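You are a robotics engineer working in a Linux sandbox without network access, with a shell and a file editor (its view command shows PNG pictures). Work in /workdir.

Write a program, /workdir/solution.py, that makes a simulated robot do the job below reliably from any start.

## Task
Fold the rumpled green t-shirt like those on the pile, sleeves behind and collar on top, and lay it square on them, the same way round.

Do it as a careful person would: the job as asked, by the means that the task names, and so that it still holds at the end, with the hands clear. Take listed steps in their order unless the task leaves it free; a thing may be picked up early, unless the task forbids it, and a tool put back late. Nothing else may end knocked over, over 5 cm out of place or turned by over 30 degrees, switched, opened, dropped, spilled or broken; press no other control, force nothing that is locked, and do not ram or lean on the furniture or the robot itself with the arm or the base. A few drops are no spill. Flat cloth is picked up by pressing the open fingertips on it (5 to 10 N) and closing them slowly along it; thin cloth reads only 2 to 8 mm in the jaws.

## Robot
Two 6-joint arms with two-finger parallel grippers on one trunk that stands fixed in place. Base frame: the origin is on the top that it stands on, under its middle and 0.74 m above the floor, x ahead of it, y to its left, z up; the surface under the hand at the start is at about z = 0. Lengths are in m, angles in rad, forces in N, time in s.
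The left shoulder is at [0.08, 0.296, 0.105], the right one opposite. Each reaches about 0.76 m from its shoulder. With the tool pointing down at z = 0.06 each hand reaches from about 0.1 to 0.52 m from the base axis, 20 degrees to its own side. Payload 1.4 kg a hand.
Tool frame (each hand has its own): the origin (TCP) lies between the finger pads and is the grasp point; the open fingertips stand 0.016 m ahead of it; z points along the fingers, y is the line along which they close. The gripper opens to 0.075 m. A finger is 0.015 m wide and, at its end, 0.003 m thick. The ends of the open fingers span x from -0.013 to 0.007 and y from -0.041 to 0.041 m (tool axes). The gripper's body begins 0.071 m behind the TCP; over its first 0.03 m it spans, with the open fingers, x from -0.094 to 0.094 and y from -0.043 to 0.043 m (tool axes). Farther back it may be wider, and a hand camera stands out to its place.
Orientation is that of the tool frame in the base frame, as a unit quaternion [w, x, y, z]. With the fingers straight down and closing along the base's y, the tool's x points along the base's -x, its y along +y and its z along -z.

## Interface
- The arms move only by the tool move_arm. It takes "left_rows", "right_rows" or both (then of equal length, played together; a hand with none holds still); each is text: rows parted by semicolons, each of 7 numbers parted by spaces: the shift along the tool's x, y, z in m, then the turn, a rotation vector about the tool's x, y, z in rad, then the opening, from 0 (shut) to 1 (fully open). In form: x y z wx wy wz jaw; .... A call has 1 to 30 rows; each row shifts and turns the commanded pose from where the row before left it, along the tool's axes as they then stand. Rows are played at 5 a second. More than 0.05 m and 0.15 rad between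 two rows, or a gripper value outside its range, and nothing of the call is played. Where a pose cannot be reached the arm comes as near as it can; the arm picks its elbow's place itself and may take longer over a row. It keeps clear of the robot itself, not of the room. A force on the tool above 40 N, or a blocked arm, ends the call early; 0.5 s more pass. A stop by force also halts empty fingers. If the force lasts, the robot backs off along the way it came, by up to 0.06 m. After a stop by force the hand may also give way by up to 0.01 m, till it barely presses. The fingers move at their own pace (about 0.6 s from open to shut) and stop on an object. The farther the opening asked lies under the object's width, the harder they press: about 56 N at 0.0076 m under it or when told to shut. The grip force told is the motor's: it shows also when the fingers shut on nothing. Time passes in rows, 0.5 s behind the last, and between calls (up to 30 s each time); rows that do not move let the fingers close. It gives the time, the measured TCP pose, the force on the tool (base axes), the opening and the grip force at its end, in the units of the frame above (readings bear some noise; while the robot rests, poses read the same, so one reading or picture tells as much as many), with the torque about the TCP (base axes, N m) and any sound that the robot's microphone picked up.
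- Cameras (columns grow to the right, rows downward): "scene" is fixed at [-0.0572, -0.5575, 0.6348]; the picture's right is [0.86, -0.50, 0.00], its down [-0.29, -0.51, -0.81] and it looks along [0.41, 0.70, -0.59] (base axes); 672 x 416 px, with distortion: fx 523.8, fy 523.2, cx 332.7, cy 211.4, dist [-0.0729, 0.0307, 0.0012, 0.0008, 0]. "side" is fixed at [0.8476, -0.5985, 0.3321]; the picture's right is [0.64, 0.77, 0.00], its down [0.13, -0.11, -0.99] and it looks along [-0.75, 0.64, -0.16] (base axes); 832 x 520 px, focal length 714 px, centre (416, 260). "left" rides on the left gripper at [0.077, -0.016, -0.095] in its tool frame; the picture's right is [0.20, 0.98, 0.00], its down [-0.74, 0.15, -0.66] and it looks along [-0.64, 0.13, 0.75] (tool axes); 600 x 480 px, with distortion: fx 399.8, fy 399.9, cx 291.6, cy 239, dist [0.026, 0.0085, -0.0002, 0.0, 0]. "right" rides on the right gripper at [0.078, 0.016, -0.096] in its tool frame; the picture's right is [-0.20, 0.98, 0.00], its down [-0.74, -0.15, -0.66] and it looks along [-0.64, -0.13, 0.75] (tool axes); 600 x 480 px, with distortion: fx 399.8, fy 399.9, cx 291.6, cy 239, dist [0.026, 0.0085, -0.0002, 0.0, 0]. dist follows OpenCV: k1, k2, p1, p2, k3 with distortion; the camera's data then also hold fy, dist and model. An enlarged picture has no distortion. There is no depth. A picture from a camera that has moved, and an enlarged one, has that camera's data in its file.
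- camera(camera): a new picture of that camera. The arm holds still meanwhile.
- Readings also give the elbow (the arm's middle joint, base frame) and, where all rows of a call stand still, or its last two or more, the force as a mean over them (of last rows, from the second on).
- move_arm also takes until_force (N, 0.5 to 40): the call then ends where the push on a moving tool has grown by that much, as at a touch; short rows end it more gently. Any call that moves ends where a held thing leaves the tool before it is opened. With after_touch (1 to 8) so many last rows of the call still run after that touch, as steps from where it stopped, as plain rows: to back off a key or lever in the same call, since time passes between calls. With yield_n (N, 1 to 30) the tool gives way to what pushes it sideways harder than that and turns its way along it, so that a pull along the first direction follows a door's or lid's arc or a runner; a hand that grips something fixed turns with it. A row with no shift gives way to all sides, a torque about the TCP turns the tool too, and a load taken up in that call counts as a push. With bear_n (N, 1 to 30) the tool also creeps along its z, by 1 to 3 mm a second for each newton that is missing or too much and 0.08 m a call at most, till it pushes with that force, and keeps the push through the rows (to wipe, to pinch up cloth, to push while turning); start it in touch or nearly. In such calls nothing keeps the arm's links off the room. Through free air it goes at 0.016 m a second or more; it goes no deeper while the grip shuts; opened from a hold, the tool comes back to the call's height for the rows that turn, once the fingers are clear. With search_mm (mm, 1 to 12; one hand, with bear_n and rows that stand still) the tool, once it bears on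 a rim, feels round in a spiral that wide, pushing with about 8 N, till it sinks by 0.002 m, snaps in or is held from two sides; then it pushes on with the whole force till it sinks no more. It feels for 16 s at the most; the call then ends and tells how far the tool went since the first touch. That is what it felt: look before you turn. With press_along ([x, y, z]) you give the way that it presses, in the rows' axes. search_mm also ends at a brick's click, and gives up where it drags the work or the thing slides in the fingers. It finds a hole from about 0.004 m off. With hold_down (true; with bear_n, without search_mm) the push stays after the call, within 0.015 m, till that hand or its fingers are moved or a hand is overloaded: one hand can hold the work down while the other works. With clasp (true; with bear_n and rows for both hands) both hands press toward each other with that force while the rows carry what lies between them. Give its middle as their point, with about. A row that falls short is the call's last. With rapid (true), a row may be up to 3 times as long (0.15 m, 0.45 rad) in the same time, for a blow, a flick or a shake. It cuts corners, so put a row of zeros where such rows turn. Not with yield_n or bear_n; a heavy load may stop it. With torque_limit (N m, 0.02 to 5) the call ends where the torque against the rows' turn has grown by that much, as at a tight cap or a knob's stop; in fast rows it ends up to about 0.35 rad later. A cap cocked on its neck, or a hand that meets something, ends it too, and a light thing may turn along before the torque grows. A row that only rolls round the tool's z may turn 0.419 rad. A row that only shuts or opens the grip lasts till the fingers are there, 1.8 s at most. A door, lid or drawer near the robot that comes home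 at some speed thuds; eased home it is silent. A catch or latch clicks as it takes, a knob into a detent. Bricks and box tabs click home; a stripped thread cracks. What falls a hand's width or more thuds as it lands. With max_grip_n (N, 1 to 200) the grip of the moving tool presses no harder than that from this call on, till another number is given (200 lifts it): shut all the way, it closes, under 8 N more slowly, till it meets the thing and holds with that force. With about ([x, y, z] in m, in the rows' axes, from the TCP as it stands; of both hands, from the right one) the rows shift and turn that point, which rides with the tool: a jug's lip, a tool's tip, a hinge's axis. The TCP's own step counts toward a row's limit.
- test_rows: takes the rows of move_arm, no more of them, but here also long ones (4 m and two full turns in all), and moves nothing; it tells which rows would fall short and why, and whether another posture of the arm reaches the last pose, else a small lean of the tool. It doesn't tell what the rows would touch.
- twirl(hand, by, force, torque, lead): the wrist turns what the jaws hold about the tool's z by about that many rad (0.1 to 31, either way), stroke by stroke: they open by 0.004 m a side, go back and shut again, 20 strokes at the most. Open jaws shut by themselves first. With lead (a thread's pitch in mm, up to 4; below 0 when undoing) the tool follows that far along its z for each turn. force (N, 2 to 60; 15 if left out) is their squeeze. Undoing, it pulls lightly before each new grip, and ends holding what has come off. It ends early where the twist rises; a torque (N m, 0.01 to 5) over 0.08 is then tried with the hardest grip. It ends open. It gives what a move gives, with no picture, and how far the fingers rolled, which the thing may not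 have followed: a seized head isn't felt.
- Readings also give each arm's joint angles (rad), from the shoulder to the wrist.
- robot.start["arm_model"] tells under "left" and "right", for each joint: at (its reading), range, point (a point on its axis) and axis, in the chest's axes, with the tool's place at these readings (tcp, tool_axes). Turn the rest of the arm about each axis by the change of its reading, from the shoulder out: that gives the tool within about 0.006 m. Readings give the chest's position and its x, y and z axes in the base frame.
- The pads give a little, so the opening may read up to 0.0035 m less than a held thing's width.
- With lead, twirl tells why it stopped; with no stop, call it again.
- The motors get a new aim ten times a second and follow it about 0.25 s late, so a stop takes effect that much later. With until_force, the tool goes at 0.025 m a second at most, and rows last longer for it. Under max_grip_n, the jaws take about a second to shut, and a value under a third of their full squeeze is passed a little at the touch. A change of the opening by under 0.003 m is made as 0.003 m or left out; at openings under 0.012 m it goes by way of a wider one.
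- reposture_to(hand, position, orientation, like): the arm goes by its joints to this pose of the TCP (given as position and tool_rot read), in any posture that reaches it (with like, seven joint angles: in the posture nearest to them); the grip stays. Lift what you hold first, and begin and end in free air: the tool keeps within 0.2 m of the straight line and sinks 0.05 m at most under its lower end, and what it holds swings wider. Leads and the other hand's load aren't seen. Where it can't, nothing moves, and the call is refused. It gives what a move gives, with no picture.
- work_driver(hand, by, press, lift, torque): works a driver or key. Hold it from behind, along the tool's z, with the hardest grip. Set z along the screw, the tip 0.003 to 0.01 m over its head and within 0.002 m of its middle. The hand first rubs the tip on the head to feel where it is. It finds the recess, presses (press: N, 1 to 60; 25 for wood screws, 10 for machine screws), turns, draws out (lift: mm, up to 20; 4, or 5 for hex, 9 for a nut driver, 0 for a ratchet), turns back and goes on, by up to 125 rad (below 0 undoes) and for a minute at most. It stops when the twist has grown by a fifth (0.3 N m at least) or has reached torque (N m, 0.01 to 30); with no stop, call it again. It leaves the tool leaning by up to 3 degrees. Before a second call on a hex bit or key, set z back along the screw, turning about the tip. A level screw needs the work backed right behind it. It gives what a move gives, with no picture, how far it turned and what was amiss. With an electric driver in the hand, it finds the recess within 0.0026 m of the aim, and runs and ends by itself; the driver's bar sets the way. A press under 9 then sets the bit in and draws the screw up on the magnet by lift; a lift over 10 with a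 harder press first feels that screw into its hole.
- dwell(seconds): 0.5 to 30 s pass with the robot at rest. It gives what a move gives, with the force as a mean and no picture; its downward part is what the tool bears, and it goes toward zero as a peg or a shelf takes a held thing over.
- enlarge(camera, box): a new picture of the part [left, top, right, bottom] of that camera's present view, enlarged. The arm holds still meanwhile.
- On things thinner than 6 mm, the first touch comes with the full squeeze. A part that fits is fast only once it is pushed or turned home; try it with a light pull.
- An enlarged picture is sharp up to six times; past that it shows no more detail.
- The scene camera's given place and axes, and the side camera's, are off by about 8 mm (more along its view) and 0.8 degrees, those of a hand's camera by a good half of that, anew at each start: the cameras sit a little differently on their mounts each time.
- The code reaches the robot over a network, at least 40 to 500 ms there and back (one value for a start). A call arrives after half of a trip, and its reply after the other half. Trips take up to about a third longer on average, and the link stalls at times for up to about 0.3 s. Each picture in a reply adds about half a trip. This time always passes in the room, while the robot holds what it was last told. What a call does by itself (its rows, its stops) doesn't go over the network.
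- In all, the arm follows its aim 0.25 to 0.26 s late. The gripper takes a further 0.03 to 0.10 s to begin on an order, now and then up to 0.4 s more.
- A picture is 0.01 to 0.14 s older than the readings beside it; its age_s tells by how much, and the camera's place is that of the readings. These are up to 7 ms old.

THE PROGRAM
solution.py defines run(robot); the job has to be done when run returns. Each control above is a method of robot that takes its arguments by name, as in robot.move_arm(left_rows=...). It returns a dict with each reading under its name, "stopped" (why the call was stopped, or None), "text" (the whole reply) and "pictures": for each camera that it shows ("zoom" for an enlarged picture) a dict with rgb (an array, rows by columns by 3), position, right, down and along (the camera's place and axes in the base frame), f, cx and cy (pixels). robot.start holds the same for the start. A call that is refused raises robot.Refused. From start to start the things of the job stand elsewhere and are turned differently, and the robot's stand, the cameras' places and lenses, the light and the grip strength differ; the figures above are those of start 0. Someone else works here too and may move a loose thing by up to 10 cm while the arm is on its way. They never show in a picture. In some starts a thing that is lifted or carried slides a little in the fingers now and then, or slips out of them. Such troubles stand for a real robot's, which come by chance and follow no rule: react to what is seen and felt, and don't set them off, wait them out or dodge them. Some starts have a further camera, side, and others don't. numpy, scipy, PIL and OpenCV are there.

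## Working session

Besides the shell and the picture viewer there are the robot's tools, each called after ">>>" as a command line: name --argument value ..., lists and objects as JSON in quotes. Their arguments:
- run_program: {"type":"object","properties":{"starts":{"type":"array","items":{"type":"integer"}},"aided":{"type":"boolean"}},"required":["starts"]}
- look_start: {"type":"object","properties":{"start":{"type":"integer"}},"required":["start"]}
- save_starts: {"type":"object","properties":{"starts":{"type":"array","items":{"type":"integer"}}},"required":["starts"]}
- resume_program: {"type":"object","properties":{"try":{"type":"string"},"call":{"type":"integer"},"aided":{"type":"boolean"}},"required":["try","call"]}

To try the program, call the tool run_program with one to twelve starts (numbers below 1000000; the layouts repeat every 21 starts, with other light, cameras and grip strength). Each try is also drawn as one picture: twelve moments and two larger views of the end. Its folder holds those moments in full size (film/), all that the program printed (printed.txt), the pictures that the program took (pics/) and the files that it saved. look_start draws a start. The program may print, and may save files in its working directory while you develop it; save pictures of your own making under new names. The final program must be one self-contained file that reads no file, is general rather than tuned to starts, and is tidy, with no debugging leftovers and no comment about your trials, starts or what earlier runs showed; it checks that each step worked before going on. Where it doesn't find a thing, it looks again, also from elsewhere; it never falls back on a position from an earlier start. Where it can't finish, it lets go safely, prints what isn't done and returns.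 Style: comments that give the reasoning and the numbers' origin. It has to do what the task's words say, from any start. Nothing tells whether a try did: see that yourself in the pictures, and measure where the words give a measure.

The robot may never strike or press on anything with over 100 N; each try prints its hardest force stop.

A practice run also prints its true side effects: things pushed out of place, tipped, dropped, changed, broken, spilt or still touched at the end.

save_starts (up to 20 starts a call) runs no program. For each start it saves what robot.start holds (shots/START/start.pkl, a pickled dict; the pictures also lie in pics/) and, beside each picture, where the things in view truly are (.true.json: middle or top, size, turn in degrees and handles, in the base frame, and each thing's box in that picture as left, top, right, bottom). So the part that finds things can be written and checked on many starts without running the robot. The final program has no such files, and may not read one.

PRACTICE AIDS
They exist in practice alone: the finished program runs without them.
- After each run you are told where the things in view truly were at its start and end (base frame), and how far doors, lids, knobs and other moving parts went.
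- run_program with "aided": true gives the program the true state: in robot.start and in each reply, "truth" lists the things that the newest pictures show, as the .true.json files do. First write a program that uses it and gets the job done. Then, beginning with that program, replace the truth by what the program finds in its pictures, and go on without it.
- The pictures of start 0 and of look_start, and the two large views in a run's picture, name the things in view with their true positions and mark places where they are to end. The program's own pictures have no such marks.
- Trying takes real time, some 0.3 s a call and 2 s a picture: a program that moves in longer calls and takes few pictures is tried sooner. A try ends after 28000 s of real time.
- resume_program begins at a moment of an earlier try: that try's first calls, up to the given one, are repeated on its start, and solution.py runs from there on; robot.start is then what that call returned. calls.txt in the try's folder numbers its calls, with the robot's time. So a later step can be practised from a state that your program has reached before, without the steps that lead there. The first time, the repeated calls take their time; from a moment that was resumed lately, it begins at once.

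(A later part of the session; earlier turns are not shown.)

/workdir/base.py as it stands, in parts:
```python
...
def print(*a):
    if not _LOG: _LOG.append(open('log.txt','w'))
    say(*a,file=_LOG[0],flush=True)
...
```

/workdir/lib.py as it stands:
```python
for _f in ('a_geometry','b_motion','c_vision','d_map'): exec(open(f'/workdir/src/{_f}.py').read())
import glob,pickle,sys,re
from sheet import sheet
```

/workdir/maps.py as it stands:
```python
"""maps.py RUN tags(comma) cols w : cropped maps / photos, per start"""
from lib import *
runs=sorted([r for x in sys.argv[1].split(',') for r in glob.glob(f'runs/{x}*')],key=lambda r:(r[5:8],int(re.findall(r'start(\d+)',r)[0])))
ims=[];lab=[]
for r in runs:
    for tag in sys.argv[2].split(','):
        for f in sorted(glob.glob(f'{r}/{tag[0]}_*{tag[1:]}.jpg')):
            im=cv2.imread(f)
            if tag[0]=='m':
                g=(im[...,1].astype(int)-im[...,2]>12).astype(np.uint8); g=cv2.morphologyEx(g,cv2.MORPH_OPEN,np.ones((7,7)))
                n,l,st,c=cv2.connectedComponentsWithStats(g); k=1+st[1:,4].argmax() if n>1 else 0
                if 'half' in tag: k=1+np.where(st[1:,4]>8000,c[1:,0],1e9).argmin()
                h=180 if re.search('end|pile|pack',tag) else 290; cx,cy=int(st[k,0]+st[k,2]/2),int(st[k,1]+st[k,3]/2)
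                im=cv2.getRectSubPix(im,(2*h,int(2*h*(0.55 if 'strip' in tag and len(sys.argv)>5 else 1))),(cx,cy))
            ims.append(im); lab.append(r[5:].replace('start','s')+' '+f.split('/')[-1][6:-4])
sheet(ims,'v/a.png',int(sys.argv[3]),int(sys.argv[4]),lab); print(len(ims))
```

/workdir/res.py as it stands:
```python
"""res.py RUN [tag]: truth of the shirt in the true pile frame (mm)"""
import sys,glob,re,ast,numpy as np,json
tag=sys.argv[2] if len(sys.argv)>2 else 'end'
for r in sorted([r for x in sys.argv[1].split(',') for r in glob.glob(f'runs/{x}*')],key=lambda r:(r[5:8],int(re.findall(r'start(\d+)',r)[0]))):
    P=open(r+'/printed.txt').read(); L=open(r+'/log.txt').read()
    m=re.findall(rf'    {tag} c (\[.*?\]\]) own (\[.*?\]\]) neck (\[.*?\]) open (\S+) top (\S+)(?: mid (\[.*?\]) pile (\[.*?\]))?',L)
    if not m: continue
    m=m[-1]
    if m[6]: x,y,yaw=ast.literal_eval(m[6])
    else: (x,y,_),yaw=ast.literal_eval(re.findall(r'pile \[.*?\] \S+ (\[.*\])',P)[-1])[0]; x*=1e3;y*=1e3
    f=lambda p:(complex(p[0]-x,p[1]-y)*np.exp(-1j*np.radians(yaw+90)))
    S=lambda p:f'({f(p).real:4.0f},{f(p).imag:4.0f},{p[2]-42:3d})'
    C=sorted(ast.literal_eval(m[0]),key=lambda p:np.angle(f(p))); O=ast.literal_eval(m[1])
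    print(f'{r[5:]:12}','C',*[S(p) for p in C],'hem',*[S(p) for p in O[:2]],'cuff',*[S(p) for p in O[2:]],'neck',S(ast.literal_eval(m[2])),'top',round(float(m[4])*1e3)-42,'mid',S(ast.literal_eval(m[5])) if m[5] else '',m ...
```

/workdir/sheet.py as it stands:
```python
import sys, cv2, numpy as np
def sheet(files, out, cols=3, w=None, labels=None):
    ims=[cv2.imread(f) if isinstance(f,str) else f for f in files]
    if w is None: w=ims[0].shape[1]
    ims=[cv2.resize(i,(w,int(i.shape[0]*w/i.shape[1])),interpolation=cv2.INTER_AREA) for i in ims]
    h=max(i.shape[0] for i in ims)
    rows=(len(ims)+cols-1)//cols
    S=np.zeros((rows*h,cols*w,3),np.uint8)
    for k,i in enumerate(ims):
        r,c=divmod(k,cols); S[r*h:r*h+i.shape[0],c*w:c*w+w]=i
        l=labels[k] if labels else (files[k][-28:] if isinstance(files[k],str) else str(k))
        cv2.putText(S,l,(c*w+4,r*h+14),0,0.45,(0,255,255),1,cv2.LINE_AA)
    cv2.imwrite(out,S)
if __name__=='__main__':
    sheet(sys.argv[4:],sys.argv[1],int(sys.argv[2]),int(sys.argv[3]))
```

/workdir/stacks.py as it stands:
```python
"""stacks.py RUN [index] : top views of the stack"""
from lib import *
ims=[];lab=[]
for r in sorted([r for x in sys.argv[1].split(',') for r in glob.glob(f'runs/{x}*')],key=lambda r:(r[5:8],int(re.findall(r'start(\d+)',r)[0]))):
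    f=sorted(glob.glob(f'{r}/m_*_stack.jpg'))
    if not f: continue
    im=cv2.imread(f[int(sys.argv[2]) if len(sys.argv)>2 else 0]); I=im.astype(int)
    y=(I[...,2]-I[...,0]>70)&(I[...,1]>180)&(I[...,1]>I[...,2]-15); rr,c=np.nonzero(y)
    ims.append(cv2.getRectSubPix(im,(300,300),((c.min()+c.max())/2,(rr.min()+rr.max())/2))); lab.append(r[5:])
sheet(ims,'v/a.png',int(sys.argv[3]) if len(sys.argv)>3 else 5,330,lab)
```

```bash
cd /workdir; python res.py 040 pat; python res.py 040 home; python stacks.py 040 0 4
```

```text
040_start0   C (-131, -51, 28) (  80, -91, 14) (  98,  86, -1) (-106,  76, 24) hem (  97,  32,  6) (  66,  19,  1) cuff (  -6,  22,  1) (  21, -15,  9) neck (  89, -12,  6) top 35 mid ( -16,   4, 13) 0.27
040_start2   C (-121, -49, 34) ( 104, -96, 11) ( 102,  86, 16) (-108,  83, 21) hem (  76,  24,  6) (  73,  -8, 11) cuff (  35,  30,  1) (  22, -31, 13) neck ( 102,   3,  1) top 38 mid (  -7,   2, 13) 0.29
040_start3   C (-121, -66, 28) (  89, -75, 16) (  89,  95,  8) (-116,  77, 23) hem (  83,  31,  1) (  56,  12,  1) cuff (  20,   9,  1) (  24, -40, 25) neck (  96,   7,  1) top 39 mid ( -15,   0, 13) 0.27
040_start4   C ( -98, -63, 19) ( 100,-101,  7) (  91,  93, 19) (-100,  90,  9) hem (  86,  16,  3) (  78, -25,  3) cuff (  38,  37,  0) (  14,  -7,  9) neck ( 110,   8,  1) top 39 mid (  -4,   6, 12) 0.29
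040_start5   C (-118, -76, 25) (  91,-100,  2) (  99,  79, 26) (-107,  82, 21) hem (  84,  10,  1) (  70, -14,  1) cuff (  26,  40,  1) (  18, -19,  8) neck ( 103,   5,  1) top 34 mid ( -11,  -1, 12) 0.29
040_start7   C (-122, -57, 22) (  96, -95, 24) (  98,  80, 13) (-103,  78, 24) hem (  71,  16,  1) (  66,  -7,  1) cuff (  33,  17,  1) (  20, -45, 17) neck ( 100,   2,  1) top 39 mid (  -9,  -2, 13) 0.27
040_start9   C (-116, -72,  5) (  87, -99,  2) (  97,  84, 23) (-100,  86, 25) hem (  89,  21,  5) (  64, -12,  1) cuff ( -18,  41,  1) (  23,  -2,  8) neck (  97, -12,  1) top 45 mid ( -14,   4, 13) 0.28
040_start10  C ( -85, -69, 20) ( 103, -86, 16) (  99,  89, 27) (-104,  92, 12) hem (  85,  19,  1) (  89, -20,  1) cuff (  33,  23,  0) (  20, -27, 15) neck ( 107,  21,  6) top 43 mid (  -4,   7, 13) 0.28
040_start11  C (-121, -81, 20) (  86, -85,  3) (  91,  83, 12) (-111,  78, 25) hem (  39,  39, 10) (  65, -13,  1) cuff (  -1,   2,  1) (  24,   4,  7) neck ( 100,  -3,  1) top 39 mid ( -13,   3, 14) 0.29
040_start13  C (-119, -60, 26) (  87, -99, 16) (  94,  82, 18) (-107,  81, 22) hem (  67,  36,  9) (  74, -22,  1) cuff (  25,  17,  1) (  18, -29,  9) neck (  96,   8,  5) top 36 mid ( -11,   1, 12) 0.28
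040_start17  C (-101, -70, 12) ( 100, -86,  9) ( 100,  89, 33) (-107,  90, 27) hem (  75,  33,  1) (  69,  -7,  1) cuff (  -9,  41,  0) (  33,  -2, 10) neck ( 104,   3,  2) top 47 mid ( -10,   9, 12) 0.28
040_start23  C ( -94, -94, 19) (  97, -88, 18) (  98,  91, 19) (-108,  78, 31) hem (  89,  50,  1) (  59,   4,  1) cuff (  28,  33,  1) (  11, -28,  9) neck ( 104,  14,  2) top 36 mid (  -8,   2, 12) 0.29
040_start0   C (-132, -59, 28) (  80,-100, 14) (  98,  79, -1) (-107,  66, 26) hem (  96,  24,  5) (  66,  11,  1) cuff (  -6,  13,  1) (  20, -23,  9) neck (  89, -20,  6) top 35 mid ( -16,  -4, 13) 0.26
040_start2   C (-124, -44, 34) ( 100, -95, 12) ( 100,  90, 15) (-107,  90, 21) hem (  74,  27,  6) (  71,  -5, 10) cuff (  33,  34,  1) (  19, -28, 13) neck ( 108,   4,  1) top 39 mid (  -9,   6, 13) 0.29
040_start3   C (-120, -66, 27) (  88, -75, 16) (  89,  94,  5) (-116,  79, 24) hem (  84,  32,  1) (  56,  11,  1) cuff (  21,  10,  1) (  25, -40, 25) neck (  97,   8,  1) top 39 mid ( -14,   1, 13) 0.27
040_start4   C ( -97, -74, 19) ( 102,-110,  7) (  92,  81, 23) ( -99,  81, 11) hem (  85,   6,  2) (  78, -35,  3) cuff (  38,  28,  0) (  15, -18, 10) neck ( 112,  -1,  1) top 39 mid (  -3,  -4, 12) 0.28
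040_start5   C (-117, -82, 25) (  91,-109,  1) ( 102,  68, 28) (-105,  75, 22) hem (  86,   1,  1) (  71, -23,  1) cuff (  28,  33,  0) (  19, -26,  8) neck ( 105,  -4,  1) top 34 mid (  -9,  -8, 12) 0.28
040_start7   C (-123, -66, 21) (  93,-107, 23) ( 104,  61, 20) (-102,  70, 23) hem (  72,   4,  1) (  65, -19,  1) cuff (  34,   6,  1) (  19, -57, 17) neck ( 101, -11,  1) top 39 mid ( -10, -12, 13) 0.27
040_start9   C (-119, -74,  6) (  84,-102,  3) (  94,  82, 21) (-102,  84, 28) hem (  86,  18,  4) (  61, -14,  1) cuff ( -20,  39,  1) (  21,  -5,  8) neck (  96, -15,  1) top 48 mid ( -16,   2, 13) 0.27
040_start10  C ( -88, -66, 20) (  99, -87, 17) ( 100,  90, 26) (-104,  95, 14) hem (  83,  19,  1) (  87, -19,  1) cuff (  32,  25,  0) (  17, -26, 14) neck ( 108,  21,  6) top 43 mid (  -6,   9, 13) 0.28
040_start11  C (-121, -92, 19) (  91, -90, 17) (  91,  70, 12) (-111,  67, 27) hem (  40,  28, 10) (  65, -23,  1) cuff (  -1,  -7,  1) (  24,  -7,  6) neck ( 100, -16,  2) top 39 mid ( -12,  -8, 14) 0.28
040_start13  C (-119, -67, 25) (  89,-103, 16) (  94,  76, 17) (-108,  75, 23) hem (  68,  30,  9) (  75, -27,  1) cuff (  25,  11,  1) (  18, -35,  9) neck (  97,   2,  5) top 36 mid ( -11,  -6, 12) 0.28
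040_start17  C (-109, -69,-10) (  90, -83, 23) (  81,  94, 42) (-121,  91,  7) hem (  64,  36, 14) (  59,  -4, 12) cuff ( -18,  43, -2) (  22,  -0, 14) neck (  92,   6, 19) top 52 mid ( -21,  10,  9) 0.28
040_start23  C ( -97, -96, 20) (  96, -89, 17) (  91,  91, 14) (-107,  79, 32) hem (  82,  50,  1) (  52,   4,  1) cuff (  22,  33,  1) (   6, -29,  9) neck ( 101,  14,  2) top 43 mid ( -13,   1, 12) 0.28
```

View /workdir/v/a.png

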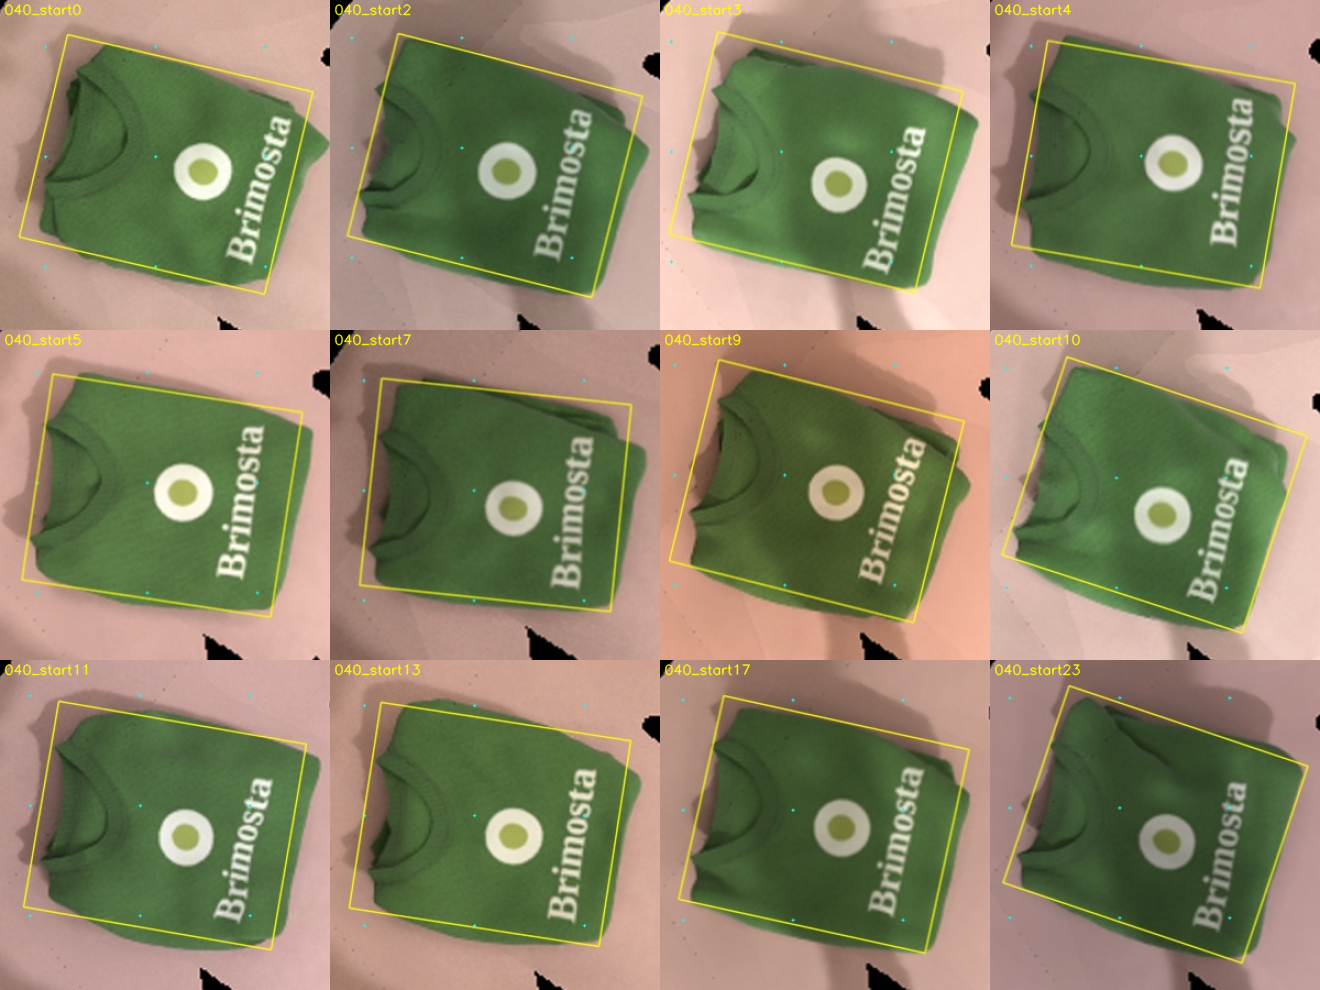

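```bash
cd /workdir && grep -n "" runs/040_start17/log.txt | awk -F: '$1>0' | grep -A28 "\[164\]" | cut -c1-200; cat mock.py; cat t28.py
```

```text
"""kinematic stand-in for the robot: reports elbow angle, IK errors and clearances per call"""
import pickle, numpy as np, os
os.makedirs('/tmp/mock',exist_ok=True); os.chdir('/tmp/mock')
G={}; exec(open('/workdir/solution.py').read(),G); globals().update({k:v for k,v in G.items() if not k.startswith('__')})
S0=pickle.load(open('/workdir/shots/2/start.pkl','rb'))
def spheres(arm,q):
    p,R,P,A=arm.chain(q); S=[];N=[]
    def add(c,r,n): S.append([*c,r]); N.append(n)
    add(arm.foot+[0,0,.04],.045,'base'); add(P[1],.05,'base')
    for f in np.linspace(.15,.85,6): add(P[1]+(P[2]-P[1])*f,.035,'upper')
    add(P[2],.055,'elbow')
    for f in np.linspace(.15,.85,6): add(P[2]+(P[3]-P[2])*f,.033,'fore')
    add(P[3],.04,'w1'); hub=p-R[:,2]*0.171; d=P[4]-hub; d/=np.linalg.norm(d); add(hub+d*0.085,.04,'w2'); add(hub+d*0.04,.04,'w2')
    for z in(-.19,-.15,-.11): add(p+R[:,2]*z,.036,'motor')
    for x in(-.075,-.04,.04,.075):
        for y in(-.025,.025): add(p+R@[x,y,-.085],.02,'body')
    add(p+R@[.105,0,-.125],.025,'cam'); add(p+R@[0,0,-.035],.02,'finger')
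    return np.array(S),N
MAST=np.array([[0,0,0.03,.055]]+[[*(vec(0,0,.08)+(vec(-.057,-.557,.66)-vec(0,0,.08))*f*0),.02] for f in np.linspace(0,1,2)]+[[-0.02*z,0,z,.025] for z in np.linspace(.1,.8,15)])
class Mock:
    class Refused(Exception): pass
    def __init__(s,quiet=False):
        s.start=dict(S0); s.arms={h:Arm(S0['arm_model'][h],vec(0,0,.1049)) for h in HANDS}
        for a in s.arms.values(): a.low=a.low-0.05; a.high=a.high+0.05; a.low[2]=0.25; a.within_reach=lambda t,x:x
        s.q={h:np.array(S0[h+'_joint angles'])[Arm.MOVING] for h in HANDS}; s.cmd={h:s.arms[h].pose(s.q[h]) for h in HANDS}; s.jaw={h:1 for h in HANDS}; s.n=0; s.t=0; s.quiet=quiet; s.worst={}
        s.start=dict(S0,**s.read())
    def read(s):
        L=dict(stopped=None,text='',clock=round(s.t,1))
        for h in HANDS:
            p,R,P,A=s.arms[h].chain(s.q[h]); x,y,z,w=Rotation.from_matrix(R).as_quat()
            L.update({h+'_position':p,h+'_tool_rot':[w,x,y,z],h+'_joint angles':np.insert(s.q[h],2,0),h+'_finger_gap':max(s.jaw[h]*.075,.0025),h+'_wrist_force':[0,0,8],h+'_grasp_force':0,h+'_elbow':P[2]})
        return L
    def move_arm(s,**kw):
        rows={h:np.array([[float(x) for x in r.split()] for r in kw[h+'_rows'].split(';')]) for h in HANDS if h+'_rows' in kw}; s.n+=1
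        W={}
        def rec(k,v,tag=''):
            if k not in W or v<W[k][0]: W[k]=(v,tag)
        for i in range(len(next(iter(rows.values())))):
            for h in rows:
                r=rows[h][i]; assert np.linalg.norm(r[:3])<=.05*(3 if kw.get('rapid') else 1) and np.linalg.norm(r[3:6])<=.15*(3 if kw.get('rapid') else 1) and 0<=r[6]<=1,r
                p,R=s.cmd[h]; s.cmd[h]=p,R=p+R@r[:3],R@turn(r[3:6]); s.jaw[h]=r[6]
                if 'bear_n' in kw: s.cmd[h]=p,R=p-UP*(p+TIP*R[:,2])[2]+UP*.004,R
                q=s.arms[h].solve(p+TIP*R[:,2],R,s.q[h]); rec('jump',-np.abs(q-s.q[h]).max(),h[0]); s.q[h]=q; pp,RR=s.arms[h].pose(q)
                rec('ik',-np.linalg.norm(pp-p)-0.1*np.linalg.norm(rotvec(RR.T@R)),h[0]); rec('elbow',q[2],h[0])
            (a,na),(b,nb)=[spheres(s.arms[h],s.q[h]) for h in HANDS]
            D=np.linalg.norm(a[:,None,:3]-b[None,:,:3],axis=2)-a[:,3:]-b[:,3]; i,j=np.unravel_index(D.argmin(),D.shape); rec('arms',D.min(),na[i]+'/'+nb[j])
            c=np.r_[a,b]; n=['l'+x for x in na]+['r'+x for x in nb]; mv=np.array(['base' not in x for x in n])
            for k,d in dict(w45=0.54-c[:,:2]@along(45)[:2]-c[:,3],s45=0.40-c[:,:2]@along(135)[:2]-c[:,3],w0=0.595-c[:,0]-c[:,3],s0=0.47-c[:,1]-c[:,3],table=np.where(mv,c[:,2]-c[:,3],1),mast=(np.linalg.norm(c[:,None,:3]-MAST[None,:,:3],axis=2)-c[:,3:]-MAST[:,3]).min(1)).items(): rec(k,d.min(),n[d.argmin()])
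            for hh,(x,nx) in zip('lr',((a,na),(b,nb))):
                lo=np.array([m in('base','upper') for m in nx]); hi=np.array([m in('motor','body','cam','finger') for m in nx])
                rec('self',(np.linalg.norm(x[lo][:,None,:3]-x[hi][None,:,:3],axis=2)-x[lo][:,3:]-x[hi][:,3]).min(),hh)
            s.t+=.2
        s.t+=.7; lim=dict(jump=-.4,ik=-.003,elbow=.6,arms=.03,w45=.015,s45=.025,w0=.015,s0=.025,table=.01,mast=.025,self=.02)
        bad=[f'{k} {v:.3f} {t}' for k,(v,t) in W.items() if v<lim[k]]
        for k,v in W.items(): s.worst[k]=min(s.worst.get(k,(9,'')),v)
        if bad and not s.quiet: print(s.n,{h[0]:(s.cmd[h][0]*1e3).round().astype(int).tolist() for h in rows},bad)
        return s.read()
    def camera(s,camera): return {'pictures':{camera:S0['pictures'][camera if camera!='side' else 'scene']}}
    def dwell(s,seconds): return s.read()
def fresh(quiet=False):
    r=Spy(Mock(quiet)); J=Job(r); r.H=J.hands; return J
G['snap']=lambda *a:None
exec(open('/workdir/t24.py').read().split("if __name__")[0])
G['say']=print; J.hands.robot.r.quiet=True
W('')
import time
for B in (Frame(BENCH.origin+[.012,0,0],84),Frame(BENCH.origin-[.012,0,0],72)):
  for c,a in (((.506,-.296),46),((.541,-.331),46),((.298,-.417),1),((.248,-.467),1),((.198,-.517),1)):
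    P=Frame(c,a); S=B; print('==',c); t=time.time()
    for i in range(5):
        p=None if S.near(P,.018,10) else next_push(H.arms["right"],S,P)
        if p is None: break
        H.swing({"right": overhead(H.arms["right"], S.origin)}); J.push(p); S=p.pile()
    w=J.hands.robot.r.worst; print('   end',((S.origin-P.origin)*1e3).round(),round(S.yaw-a),round(time.time()-t,1),{k:f'{w[k][0]:.3f} {w[k][1]}' for k in ('w0' if a==1 else 'w45','self','mast','ik','jump')}); J.hands.robot.r.worst={}
```

View /workdir/runs/040_start17/film.png

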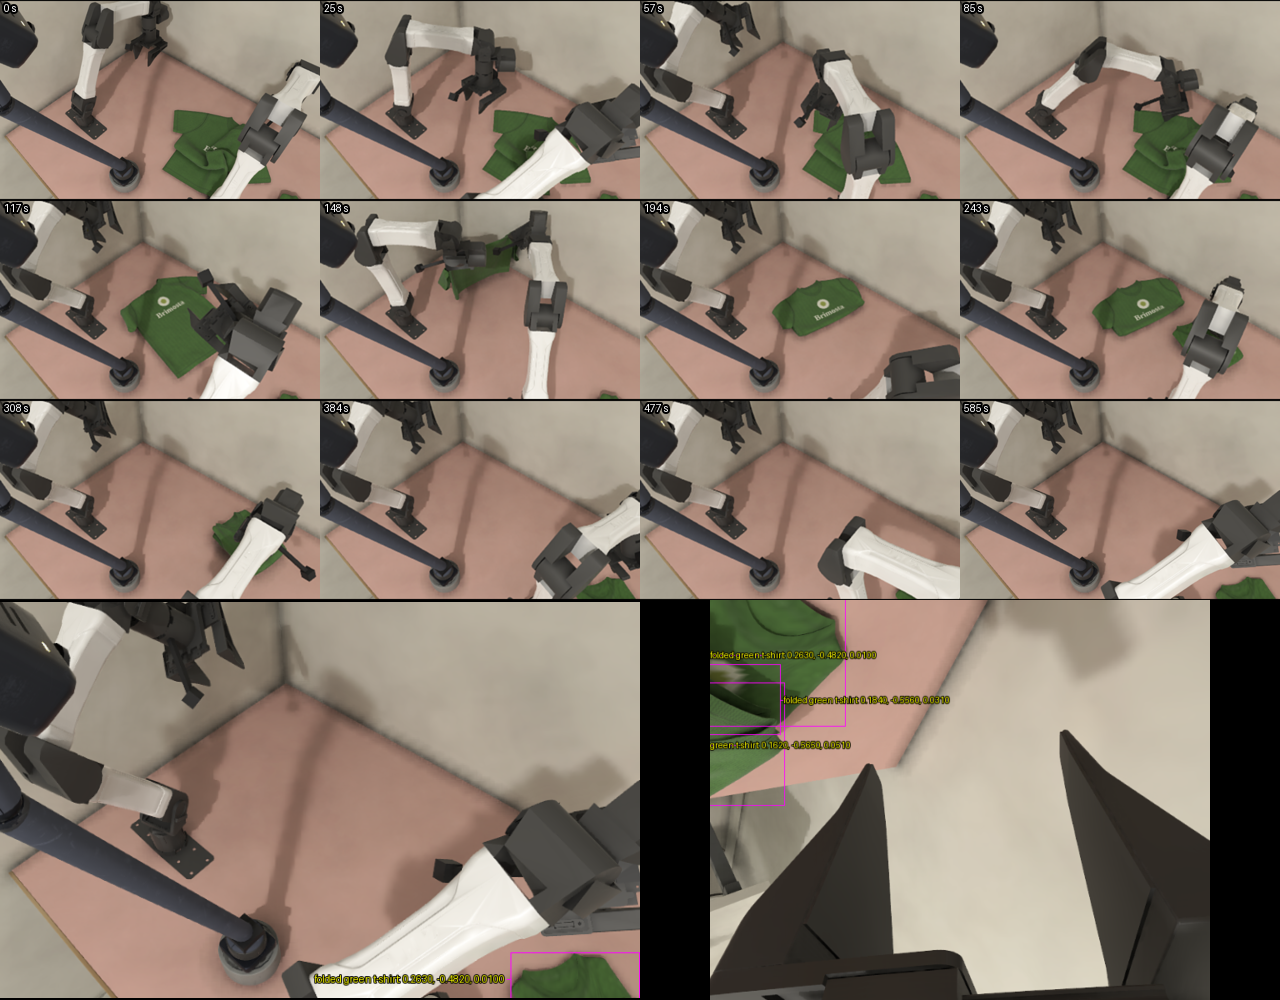

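```bash
cd /workdir && awk '/\[163\]/,/\[182\]/' runs/040_start17/log.txt | cut -c1-220; for s in 0 2 3 4 5 7 9 10 11 13 17 23; do echo "== $s"; grep -A1 "   height" runs/040_start$s/log.txt | grep -v "^--" | cut -c1-120; done
```

```text
[163] 1s t=338.0 n=6   | r [ 247 -451  242] F[ 1 -3  3] g74.5/0
    patpic c [[319, -126, 75], [268, -327, 69], [424, -360, 54], [489, -169, 51]] own [[367, -164, 43], [404, -180, 43], [339, -244, 42], [391, -213, 52]] neck [403, -143, 44] open 0.28 top 0.089 mid [370, -253, 54] pile
[165] 0s t=339.5 n=1   | l [253 302 295] F[-1  1 -1] g74.9/0 | r [ 246 -451  241] F[1 0 2] g74.5/0
[166] 1s t=341.4 n=5   | l [255 302 297] F[ 0  0 -2] g74.9/0 | r [ 256 -303  296] F[-1 -2 -1] g74.5/0
[167] 3s t=346.6 n=17   | r [434 -87 144] F[-2 -1 -1] g74.5/0
[168] 1s t=348.0 n=3   | r [438 -86  27] F[-6 -4  0] g74.5/0
[169] 2s t=349.6 n=4 {'bear_n': 4}  | r [438 -87  15] F[0 0 1] g74.5/0
[170] 2s t=351.3 n=4 {'bear_n': 4}  | r [438 -86   4] F[-1 -1  2] g74.5/0
[171] 2s t=352.9 n=4 {'bear_n': 4}  | r [439 -86   4] F[3 2 5] g74.5/0
[172] 1s t=353.9 n=1   | r [435 -88   8] F[3 2 0] g74.5/0
[173] 1s t=355.1 n=1   | r [434 -90  10] F[0 0 0] g74.5/0
   height 0.01211007450739373 [ 0.43438928 -0.08994488  0.00999997]
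[174] 65s t=361.9 n=30   | r [ 326 -452   23] F[ 5 -1  2] g74.5/0
[175] 10s t=363.5 n=3   | r [ 303 -484   23] F[4 0 1] g74.5/0
[176] 11s t=365.2 n=4   | r [ 318 -467  140] F[-2  1 -3] g74.5/0
[177] 5s t=372.1 n=30   | l [256 302 299] F[-1 -1 -2] g74.9/0 | r [ 199 -540  290] F[ 0 -1  2] g74.5/0
[178] 1s t=373.1 n=1   | l [256 302 299] F[ 0  0 -2] g74.9/0 | r [ 192 -546  295] F[1 0 1] g74.5/0
[180] 1s t=375.2 n=3   | l [254 303 298] F[0 1 2] g74.9/0 | r [ 148 -549  259] F[0 0 0] g74.5/0
[182] 1s t=377.4 n=3   | l [254 301 298] F[ 1 -1  3] g74.9/0 | r [ 216 -520  285] F[-2 -1  1] g74.5/0
== 0
   height 0.008570835465630214 [ 0.43262026 -0.06899492  0.01868488]
[181] 17s t=346.2 n=9   | r [ 414 -126    2] F[5 4 0] g75.1/0
   height 0.01900426414463341 [ 0.26455917 -0.17274973  0.02072493]
[194] 36s t=372.3 n=21   | r [ 457 -218   26] F[-4  0  2] g75.1/0
== 2
   height 0.008316664914848462 [ 0.43656924 -0.09084751  0.01003279]
[163] 64s t=322.2 n=30   | r [ 338 -409    8] F[3 0 0] g75.0/0
   height 0.011544366174043827 [ 0.34225298 -0.4331726   0.01477395]
[179] 31s t=351.1 n=15   | r [ 287 -536   14] F[-1  3  0] g75.0/0
   height 0.01564734318730911 [ 0.03227094 -0.67064912  0.01797774]
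[193] 29s t=373.7 n=15   | r [ 133 -547   16] F[-1 -5  0] g75.0/0
   height 0.010515479189325397 [ 0.26500541 -0.66949864  0.01327683]
[207] 15s t=395.6 n=9   | r [ 205 -591   13] F[ 2 -4  2] g75.0/0
== 3
   height 0.007359325087292635 [ 0.45561749 -0.10177023  0.01360724]
[180] 48s t=374.8 n=21   | r [ 421 -326   10] F[2 0 1] g75.1/0
   height 0.010146633609468353 [ 0.36901838 -0.5152661   0.00952008]
[195] 22s t=404.9 n=15   | r [ 263 -458   12] F[ 3 -2  1] g75.1/0
   height 0.015240587546928629 [ 0.2417668  -0.19084757  0.0180372 ]
[209] 19s t=431.2 n=15   | r [ 335 -324   13] F[-4  2  1] g75.1/0
== 4
   height 0.0177189576751616 [ 0.27101028 -0.12815351  0.0194515 ]
[141] 31s t=266.4 n=15   | r [ 427 -136   19] F[-4 -1  1] g75.1/0
   height 0.016145768518939847 [ 0.37323069 -0.14766205  0.01816564]
[155] 38s t=288.5 n=15   | r [ 499 -249   28] F[-2  2  7] g75.1/0
== 5
   height 0.016481193021642825 [ 0.26791553 -0.14551907  0.01851809]
[135] 49s t=275.6 n=21   | r [ 485 -176   24] F[-5 -1  1] g74.9/0
== 7
   height 0.01793849258932937 [ 0.27103122 -0.15380202  0.01978327]
[140] 41s t=286.9 n=21   | r [ 492 -175   26] F[0 1 3] g74.9/0
== 9
   height 0.011082944472284188 [ 0.25038398 -0.19504242  0.01213936]
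[187] 12s t=373.1 n=9   | r [ 335 -221   12] F[-3  0 -1] g74.9/0
   height 0.011931550199292505 [ 0.48652699 -0.11969738  0.01019931]
[202] 25s t=401.7 n=15   | r [ 431 -247    7] F[5 1 0] g74.9/0
   height 0.008825123591549234 [ 0.47239421 -0.24647293  0.00891538]
[216] 40s t=435.2 n=30   | r [ 308 -534   18] F[ 3 -2  2] g74.9/0
   height 0.014748375287327035 [-0.01247788 -0.5588318   0.01747117]
[231] 14s t=462.9 n=15   | r [  90 -515   15] F[ 0 -3  0] g74.9/0
== 10
   height 0.00867783056463262 [ 0.48622605 -0.31831092  0.00849002]
[172] 26s t=334.6 n=9   | r [ 415 -310   10] F[6 0 1] g74.5/0
   height 0.016672140551943427 [ 0.2195592  -0.15682956  0.018575  ]
[185] 16s t=356.2 n=9   | r [ 286 -184   19] F[-2  1  1] g74.5/0
   height 0.007940883175907555 [ 0.46756084 -0.10921911  0.00978991]
[199] 35s t=384.3 n=21   | r [ 404 -292   14] F[5 2 0] g74.5/0
   height 0.010304079850115878 [ 0.33752193 -0.46246887  0.01151369]
[214] 13s t=410.8 n=9   | r [ 288 -422   13] F[ 2 -1  1] g74.5/0
== 11
   height 0.01311317175187176 [ 0.26429027 -0.149257    0.01315088]
[185] 22s t=347.2 n=14   | r [ 397 -153   19] F[-4 -2 -2] g74.9/0
   height 0.012118158697012625 [ 0.35668102 -0.16355482  0.01384532]
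[200] 25s t=371.3 n=15   | r [ 496 -243   22] F[-6  2  6] g74.9/0
== 13
   height 0.01674868340163336 [ 0.27222049 -0.14430696  0.01889539]
[166] 36s t=317.2 n=21   | r [ 479 -178   24] F[-2  1  2] g74.9/1
== 17
   height 0.01211007450739373 [ 0.43438928 -0.08994488  0.00999997]
[174] 65s t=361.9 n=30   | r [ 326 -452   23] F[ 5 -1  2] g74.5/0
== 23
   height 0.007935964740475959 [ 0.45294744 -0.09665119  0.00760671]
[168] 40s t=314.6 n=21   | r [ 417 -315   16] F[4 1 4] g74.9/0
   height 0.007590040169130743 [ 0.38475226 -0.24645115  0.00946481]
[183] 27s t=343.8 n=15   | r [ 323 -348   12] F[5 2 2] g74.9/0
   height 0.00814112380821749 [ 0.35357479 -0.34489211  0.00990925]
[199] 24s t=374.9 n=15   | r [ 304 -456    8] F[3 0 1] g74.9/0
   height 0.01321717088039741 [ 0.31382619 -0.44197437  0.01588585]
[214] 16s t=400.1 n=9   | r [ 265 -533   15] F[0 3 1] g74.9/0
   height 0.017263647240801434 [ 0.0654812  -0.50796684  0.0195857 ]
[227] 14s t=422.4 n=9   | r [ 149 -534   19] F[-2  1  1] g74.9/0
   height 0.017465759391588266 [ 0.09001173 -0.55533573  0.01968987]
[240] 10s t=445.6 n=9   | r [ 142 -591   20] F[-2  2  1] g74.9/0
   height -0.042388250444748025 [ 0.13365001 -0.7492046  -0.04091782]
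[260] 27s t=478.8 n=21   | r [ 172 -704    6] F[-15 -22   4] g74.1/0
```

```bash
cd /workdir && ls runs/040_start17 runs/040_start23 | head -80; python maps.py 040_start23 mstack 4 330
```

```text
runs/040_start17:
calls.txt
film
film.png
log.txt
m_059_spread.jpg
m_083_halve.jpg
m_091_pile.jpg
m_105_pile.jpg
m_118_pile.jpg
m_132_pile.jpg
m_162_stack.jpg
m_185_stack.jpg
m_203_stack.jpg
m_221_stack.jpg
m_239_stack.jpg
m_257_stack.jpg
m_275_stack.jpg
m_293_stack.jpg
p_164_scene_patpic.jpg
pics
printed.txt
solution.py
state_132.pkl
state_164.pkl

runs/040_start23:
calls.txt
film
film.png
log.txt
m_059_spread.jpg
m_094_halve.jpg
m_102_pile.jpg
m_114_pile.jpg
m_125_pile.jpg
m_155_stack.jpg
m_173_stack.jpg
m_188_stack.jpg
m_205_stack.jpg
m_219_stack.jpg
m_232_stack.jpg
m_245_stack.jpg
m_269_stack.jpg
p_157_scene_patpic.jpg
pics
printed.txt
solution.py
state_125.pkl
state_157.pkl
8
```

```bash
cd /workdir && ls runs/040_start5/film runs/040_start7/film; python - <<'E'
import cv2
im=cv2.imread('start0/pics/000_side.png'); print(im.shape)
cv2.imwrite('v/a.png',cv2.resize(im,None,fx=1.5,fy=1.5,interpolation=cv2.INTER_CUBIC))
E
grep -l side runs/03*/calls.txt | head
```

```text
runs/040_start5/film:
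00_0s.png
01_16s.png
02_40s.png
03_62s.png
04_80s.png
05_98s.png
06_123s.png
07_149s.png
08_181s.png
09_215s.png
10_256s.png
11_287s.png

runs/040_start7/film:
00_0s.png
01_17s.png
02_41s.png
03_62s.png
04_81s.png
05_101s.png
06_130s.png
07_154s.png
08_181s.png
09_215s.png
10_256s.png
11_298s.png
(520, 832, 3)
```

View /workdir/v/a.png

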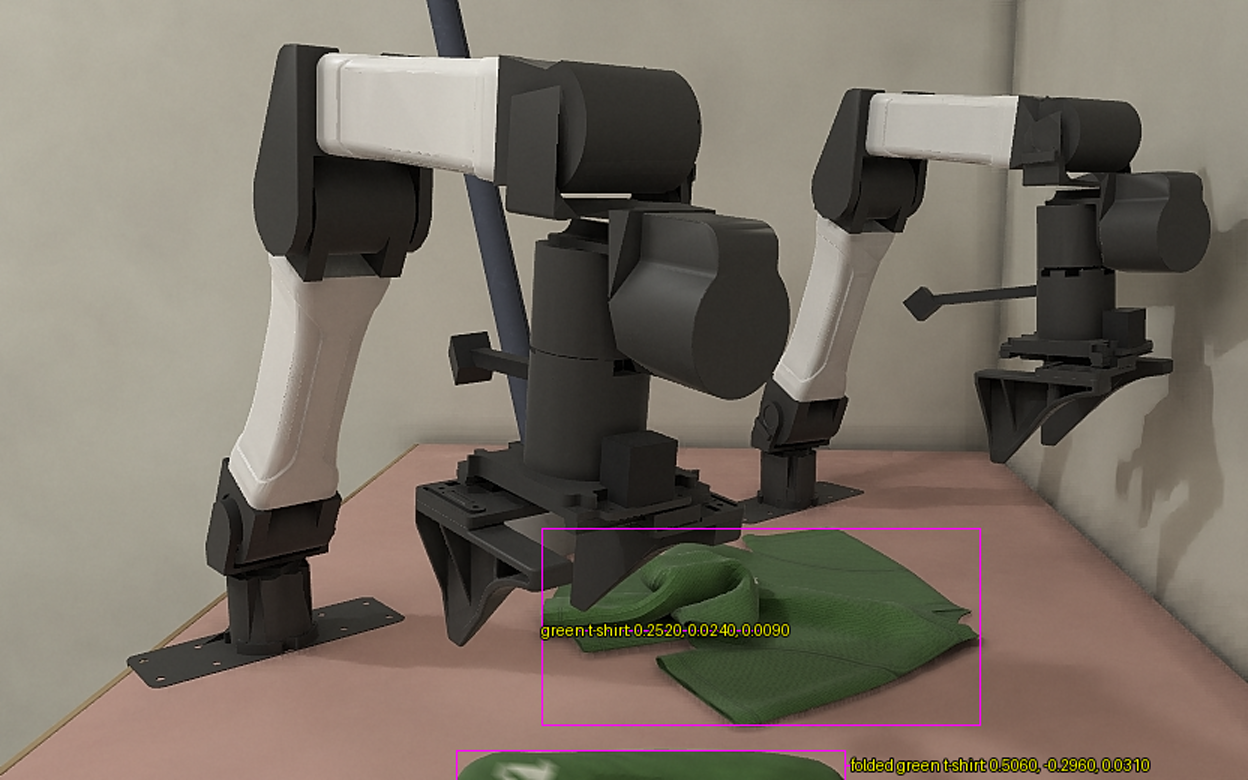

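```bash
cd /workdir && python - <<'E'
from lib import *
import glob
ims=[];lab=[]
for s,k in ((9,0),(17,0),(2,0),(3,0),(5,0),(4,0)):
    f=sorted(glob.glob(f'runs/040_start{s}/m_*_pile.jpg'))[k]; g=sorted(glob.glob(f'runs/040_start{s}/m_*_halve.jpg'))[0]; h=sorted(glob.glob(f'runs/040_start{s}/m_*_stack.jpg'))[0]
    a,b,c=[cv2.imread(x) for x in (f,g,h)]
    m=a.max(2)<12; a[m]=c[m]; m=a.max(2)<12; a[m]=b[m]
    ims.append(a); lab.append(str(s))
sheet(ims,'v/a.png',2,700,lab)
E
```

```text
(no output)
```

View /workdir/v/a.png

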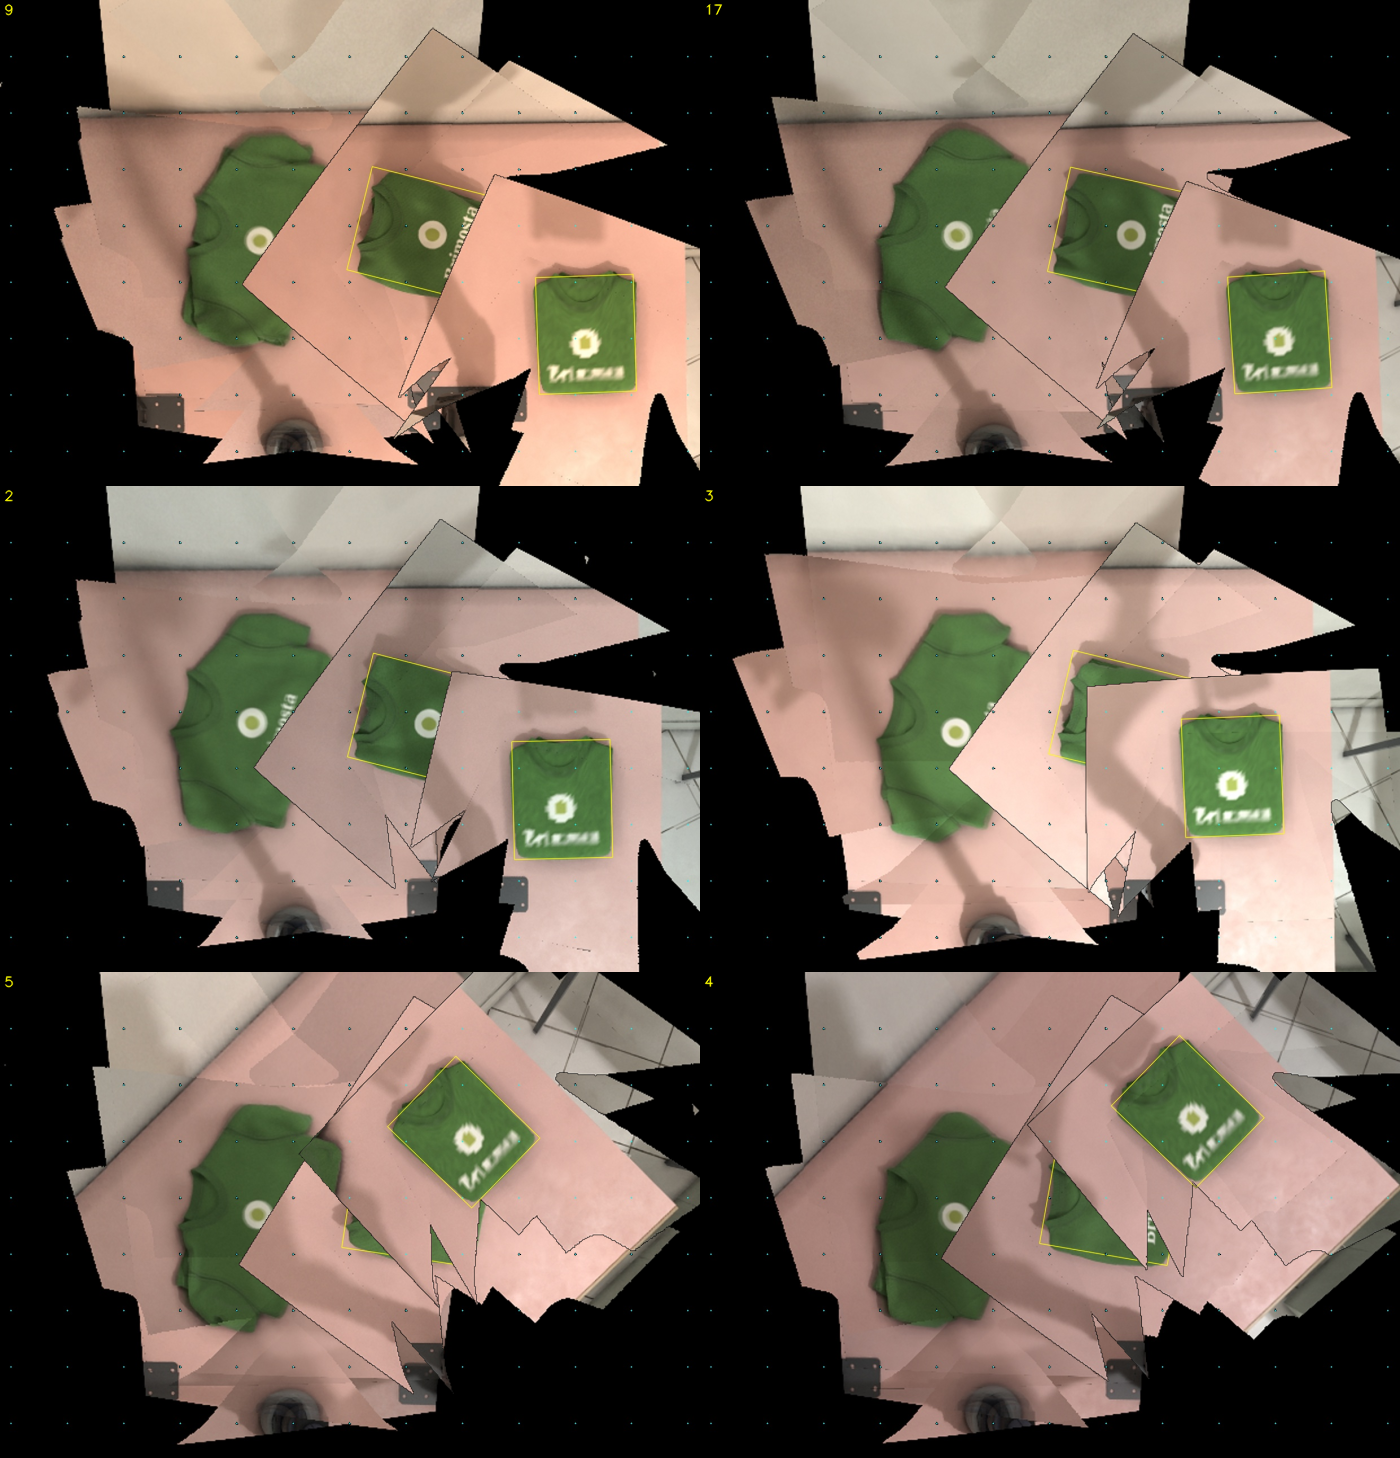

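```bash
cd /workdir && cat src/z_pile.py src/z_spread.py; cat t24.py
```

```text
def run(robot):
    robot = Spy(robot); J = Job(robot); H = robot.H = J.hands; k = which_start(robot)
    V = json.load(open('/workdir/variants.json')); vs = V.get(str(k), [{}])
    def rel():
        b = robot.both
        if len(b) < 2: return b
        d = complex(b[0][0] - b[1][0], b[0][1] - b[1][1]) * np.exp(-1j * np.radians(b[1][2])); return f"true {b[1]} lower {d.real:.0f},{d.imag:.0f},{b[0][2] - b[1][2]}"
    def show(t, p): say(t, (p.origin[:2]*1e3).round(), round(p.yaw), rel())
    try:
        scene = J.survey(); guess = scene.points[scene.pieces()[1]].mean(0)
        P = scene.points[scene.largest()]; c = P[(P @ along(-70)) > np.percentile(P @ along(-70), 85)].mean(0)
        g = {'left': H.arms['left'].level(c, -70, 15)}; H.swing_to(raised(g, .1)); H.set_jaws(['left'], .05); H.move(raised(g, .03)); H.press('left', .01, 8)
        H.set_jaws(['left'], 0); H.stand(['left']); H.rise(['left'], .04); H.move(raised(g, .15), {'left': (vec(.27, .13, .15), tool(-40))}, {'left': (vec(.27, .16, .04), tool(-40))}); H.set_jaws(['left'], .075); H.stand(['left']); H.rise(['left'], .15)
        pile = home = J.find_pile(guess); show('home', home)
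        for v in vs:
            say(v); globals().update(v)
            for _ in range(4):
                J.slide(pile, BENCH); pile = J.find_pile(BENCH.origin); show(' slid', pile)
                if pile.near(BENCH, 0.016, 6): break
            for _ in range(4):
                p = next_push(H.arms['right'], pile, home)
                if p is None: break
                J.push(p); pile = J.find_pile(p.pile().origin); e = p.pile().local(pile.origin); show(f' pushed err {e[0]*1e3:.0f},{e[1]*1e3:.0f},{pile.yaw-p.pile().yaw:.0f}', pile)
    except Exception as e:
        import traceback; say('TROUBLE', traceback.format_exc()[-300:]); snap(H, 'scene', 'trouble')
    H.swing({h: PARK for h in HANDS})
def run(robot):
    robot = Spy(robot); J = Job(robot); H = robot.H = J.hands; k = which_start(robot)
    V = json.load(open('/workdir/variants.json')); vs = V.get(str(k), V['all'])
    def true():
        t = robot.truth; o = np.array(t['own_corners']); n = np.array(t['neck'])
        say('  true hem', round(np.linalg.norm(o[0]-o[1]), 3), 'len', round(np.linalg.norm(n-(o[0]+o[1])/2), 3), t['lies_open'], t['top_z'])
    try:
        scene = J.survey()
        for v in vs:
            globals().update(v); J.spread(scene); scene = J.look(); flat_fault(scene); true(); draw(H, scene, 'spread', find_shoulders(scene).values())
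    except Exception as e:
        import traceback; say('TROUBLE', traceback.format_exc()[-300:]); snap(H, 'scene', 'trouble')
exec(open('/workdir/mock.py').read())
import glob,re,json
G['draw']=lambda *a:None; G['say']=lambda *a:None
class Sc:
    def differs(s,*a): return False
G['Map']=lambda *a:None
class L: halved=False; length=.22
G['Lay']=lambda s:L
J=fresh(); H=J.hands; H.swing({h:PARK for h in HANDS}); H.view=lambda h:None
def W(t): r=J.hands.robot.r; print(t,{k:f'{v:.3f} {n}' for k,(v,n) in r.worst.items() if k in('arms','self','w45','w0','s45','mast','table','jump')}); r.worst={}
if __name__=='__main__':
  J.hands.robot.r.quiet=True; W('')
  for a,c in ((10,(0.37,0.05)),(-32,(0.41,-0.05)),(-22,(.35,-.125)),(35,(.325,.145)),(45,(.305,.04)),(-13,(.425,.02)),(78,FLAT(0.375)[:2])):
    F=Frame(c,a); G['find_shoulders']=lambda s:{h:F(0,SIDE[h]*.13) for h in HANDS}; H.swing({h:PARK for h in HANDS}); J.spread(Sc()); J.look(); W(f'spread {a}')
  J.hands.robot.r.quiet=False
  L.frame=Frame((0.277,-0.167),78); J.halve(Sc()); J.look(); W('halve')
  L.frame=HALVED; L.halved=True; J.halve(Sc()); J.look(); W('rehalve')
  for P in (BENCH,Frame(BENCH.origin+[.02,0,0],71),Frame(BENCH.origin-[.02,0,0],87),Frame(BENCH.origin+[.02,0,0],87),Frame(BENCH.origin-[.02,0,0],71),Frame(BENCH.origin-[0,.02,0],79)):
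    H.swing({"right": overhead(H.arms["right"], P.origin), "left": PARK}); J.fold_sides(Sc(),P); H.swing({"right": overhead(H.arms["right"], P.origin), "left": PARK}); W('sides')
  inspect(J,BENCH); J.pat(BENCH); inspect(J,BENCH); W('insp')
```

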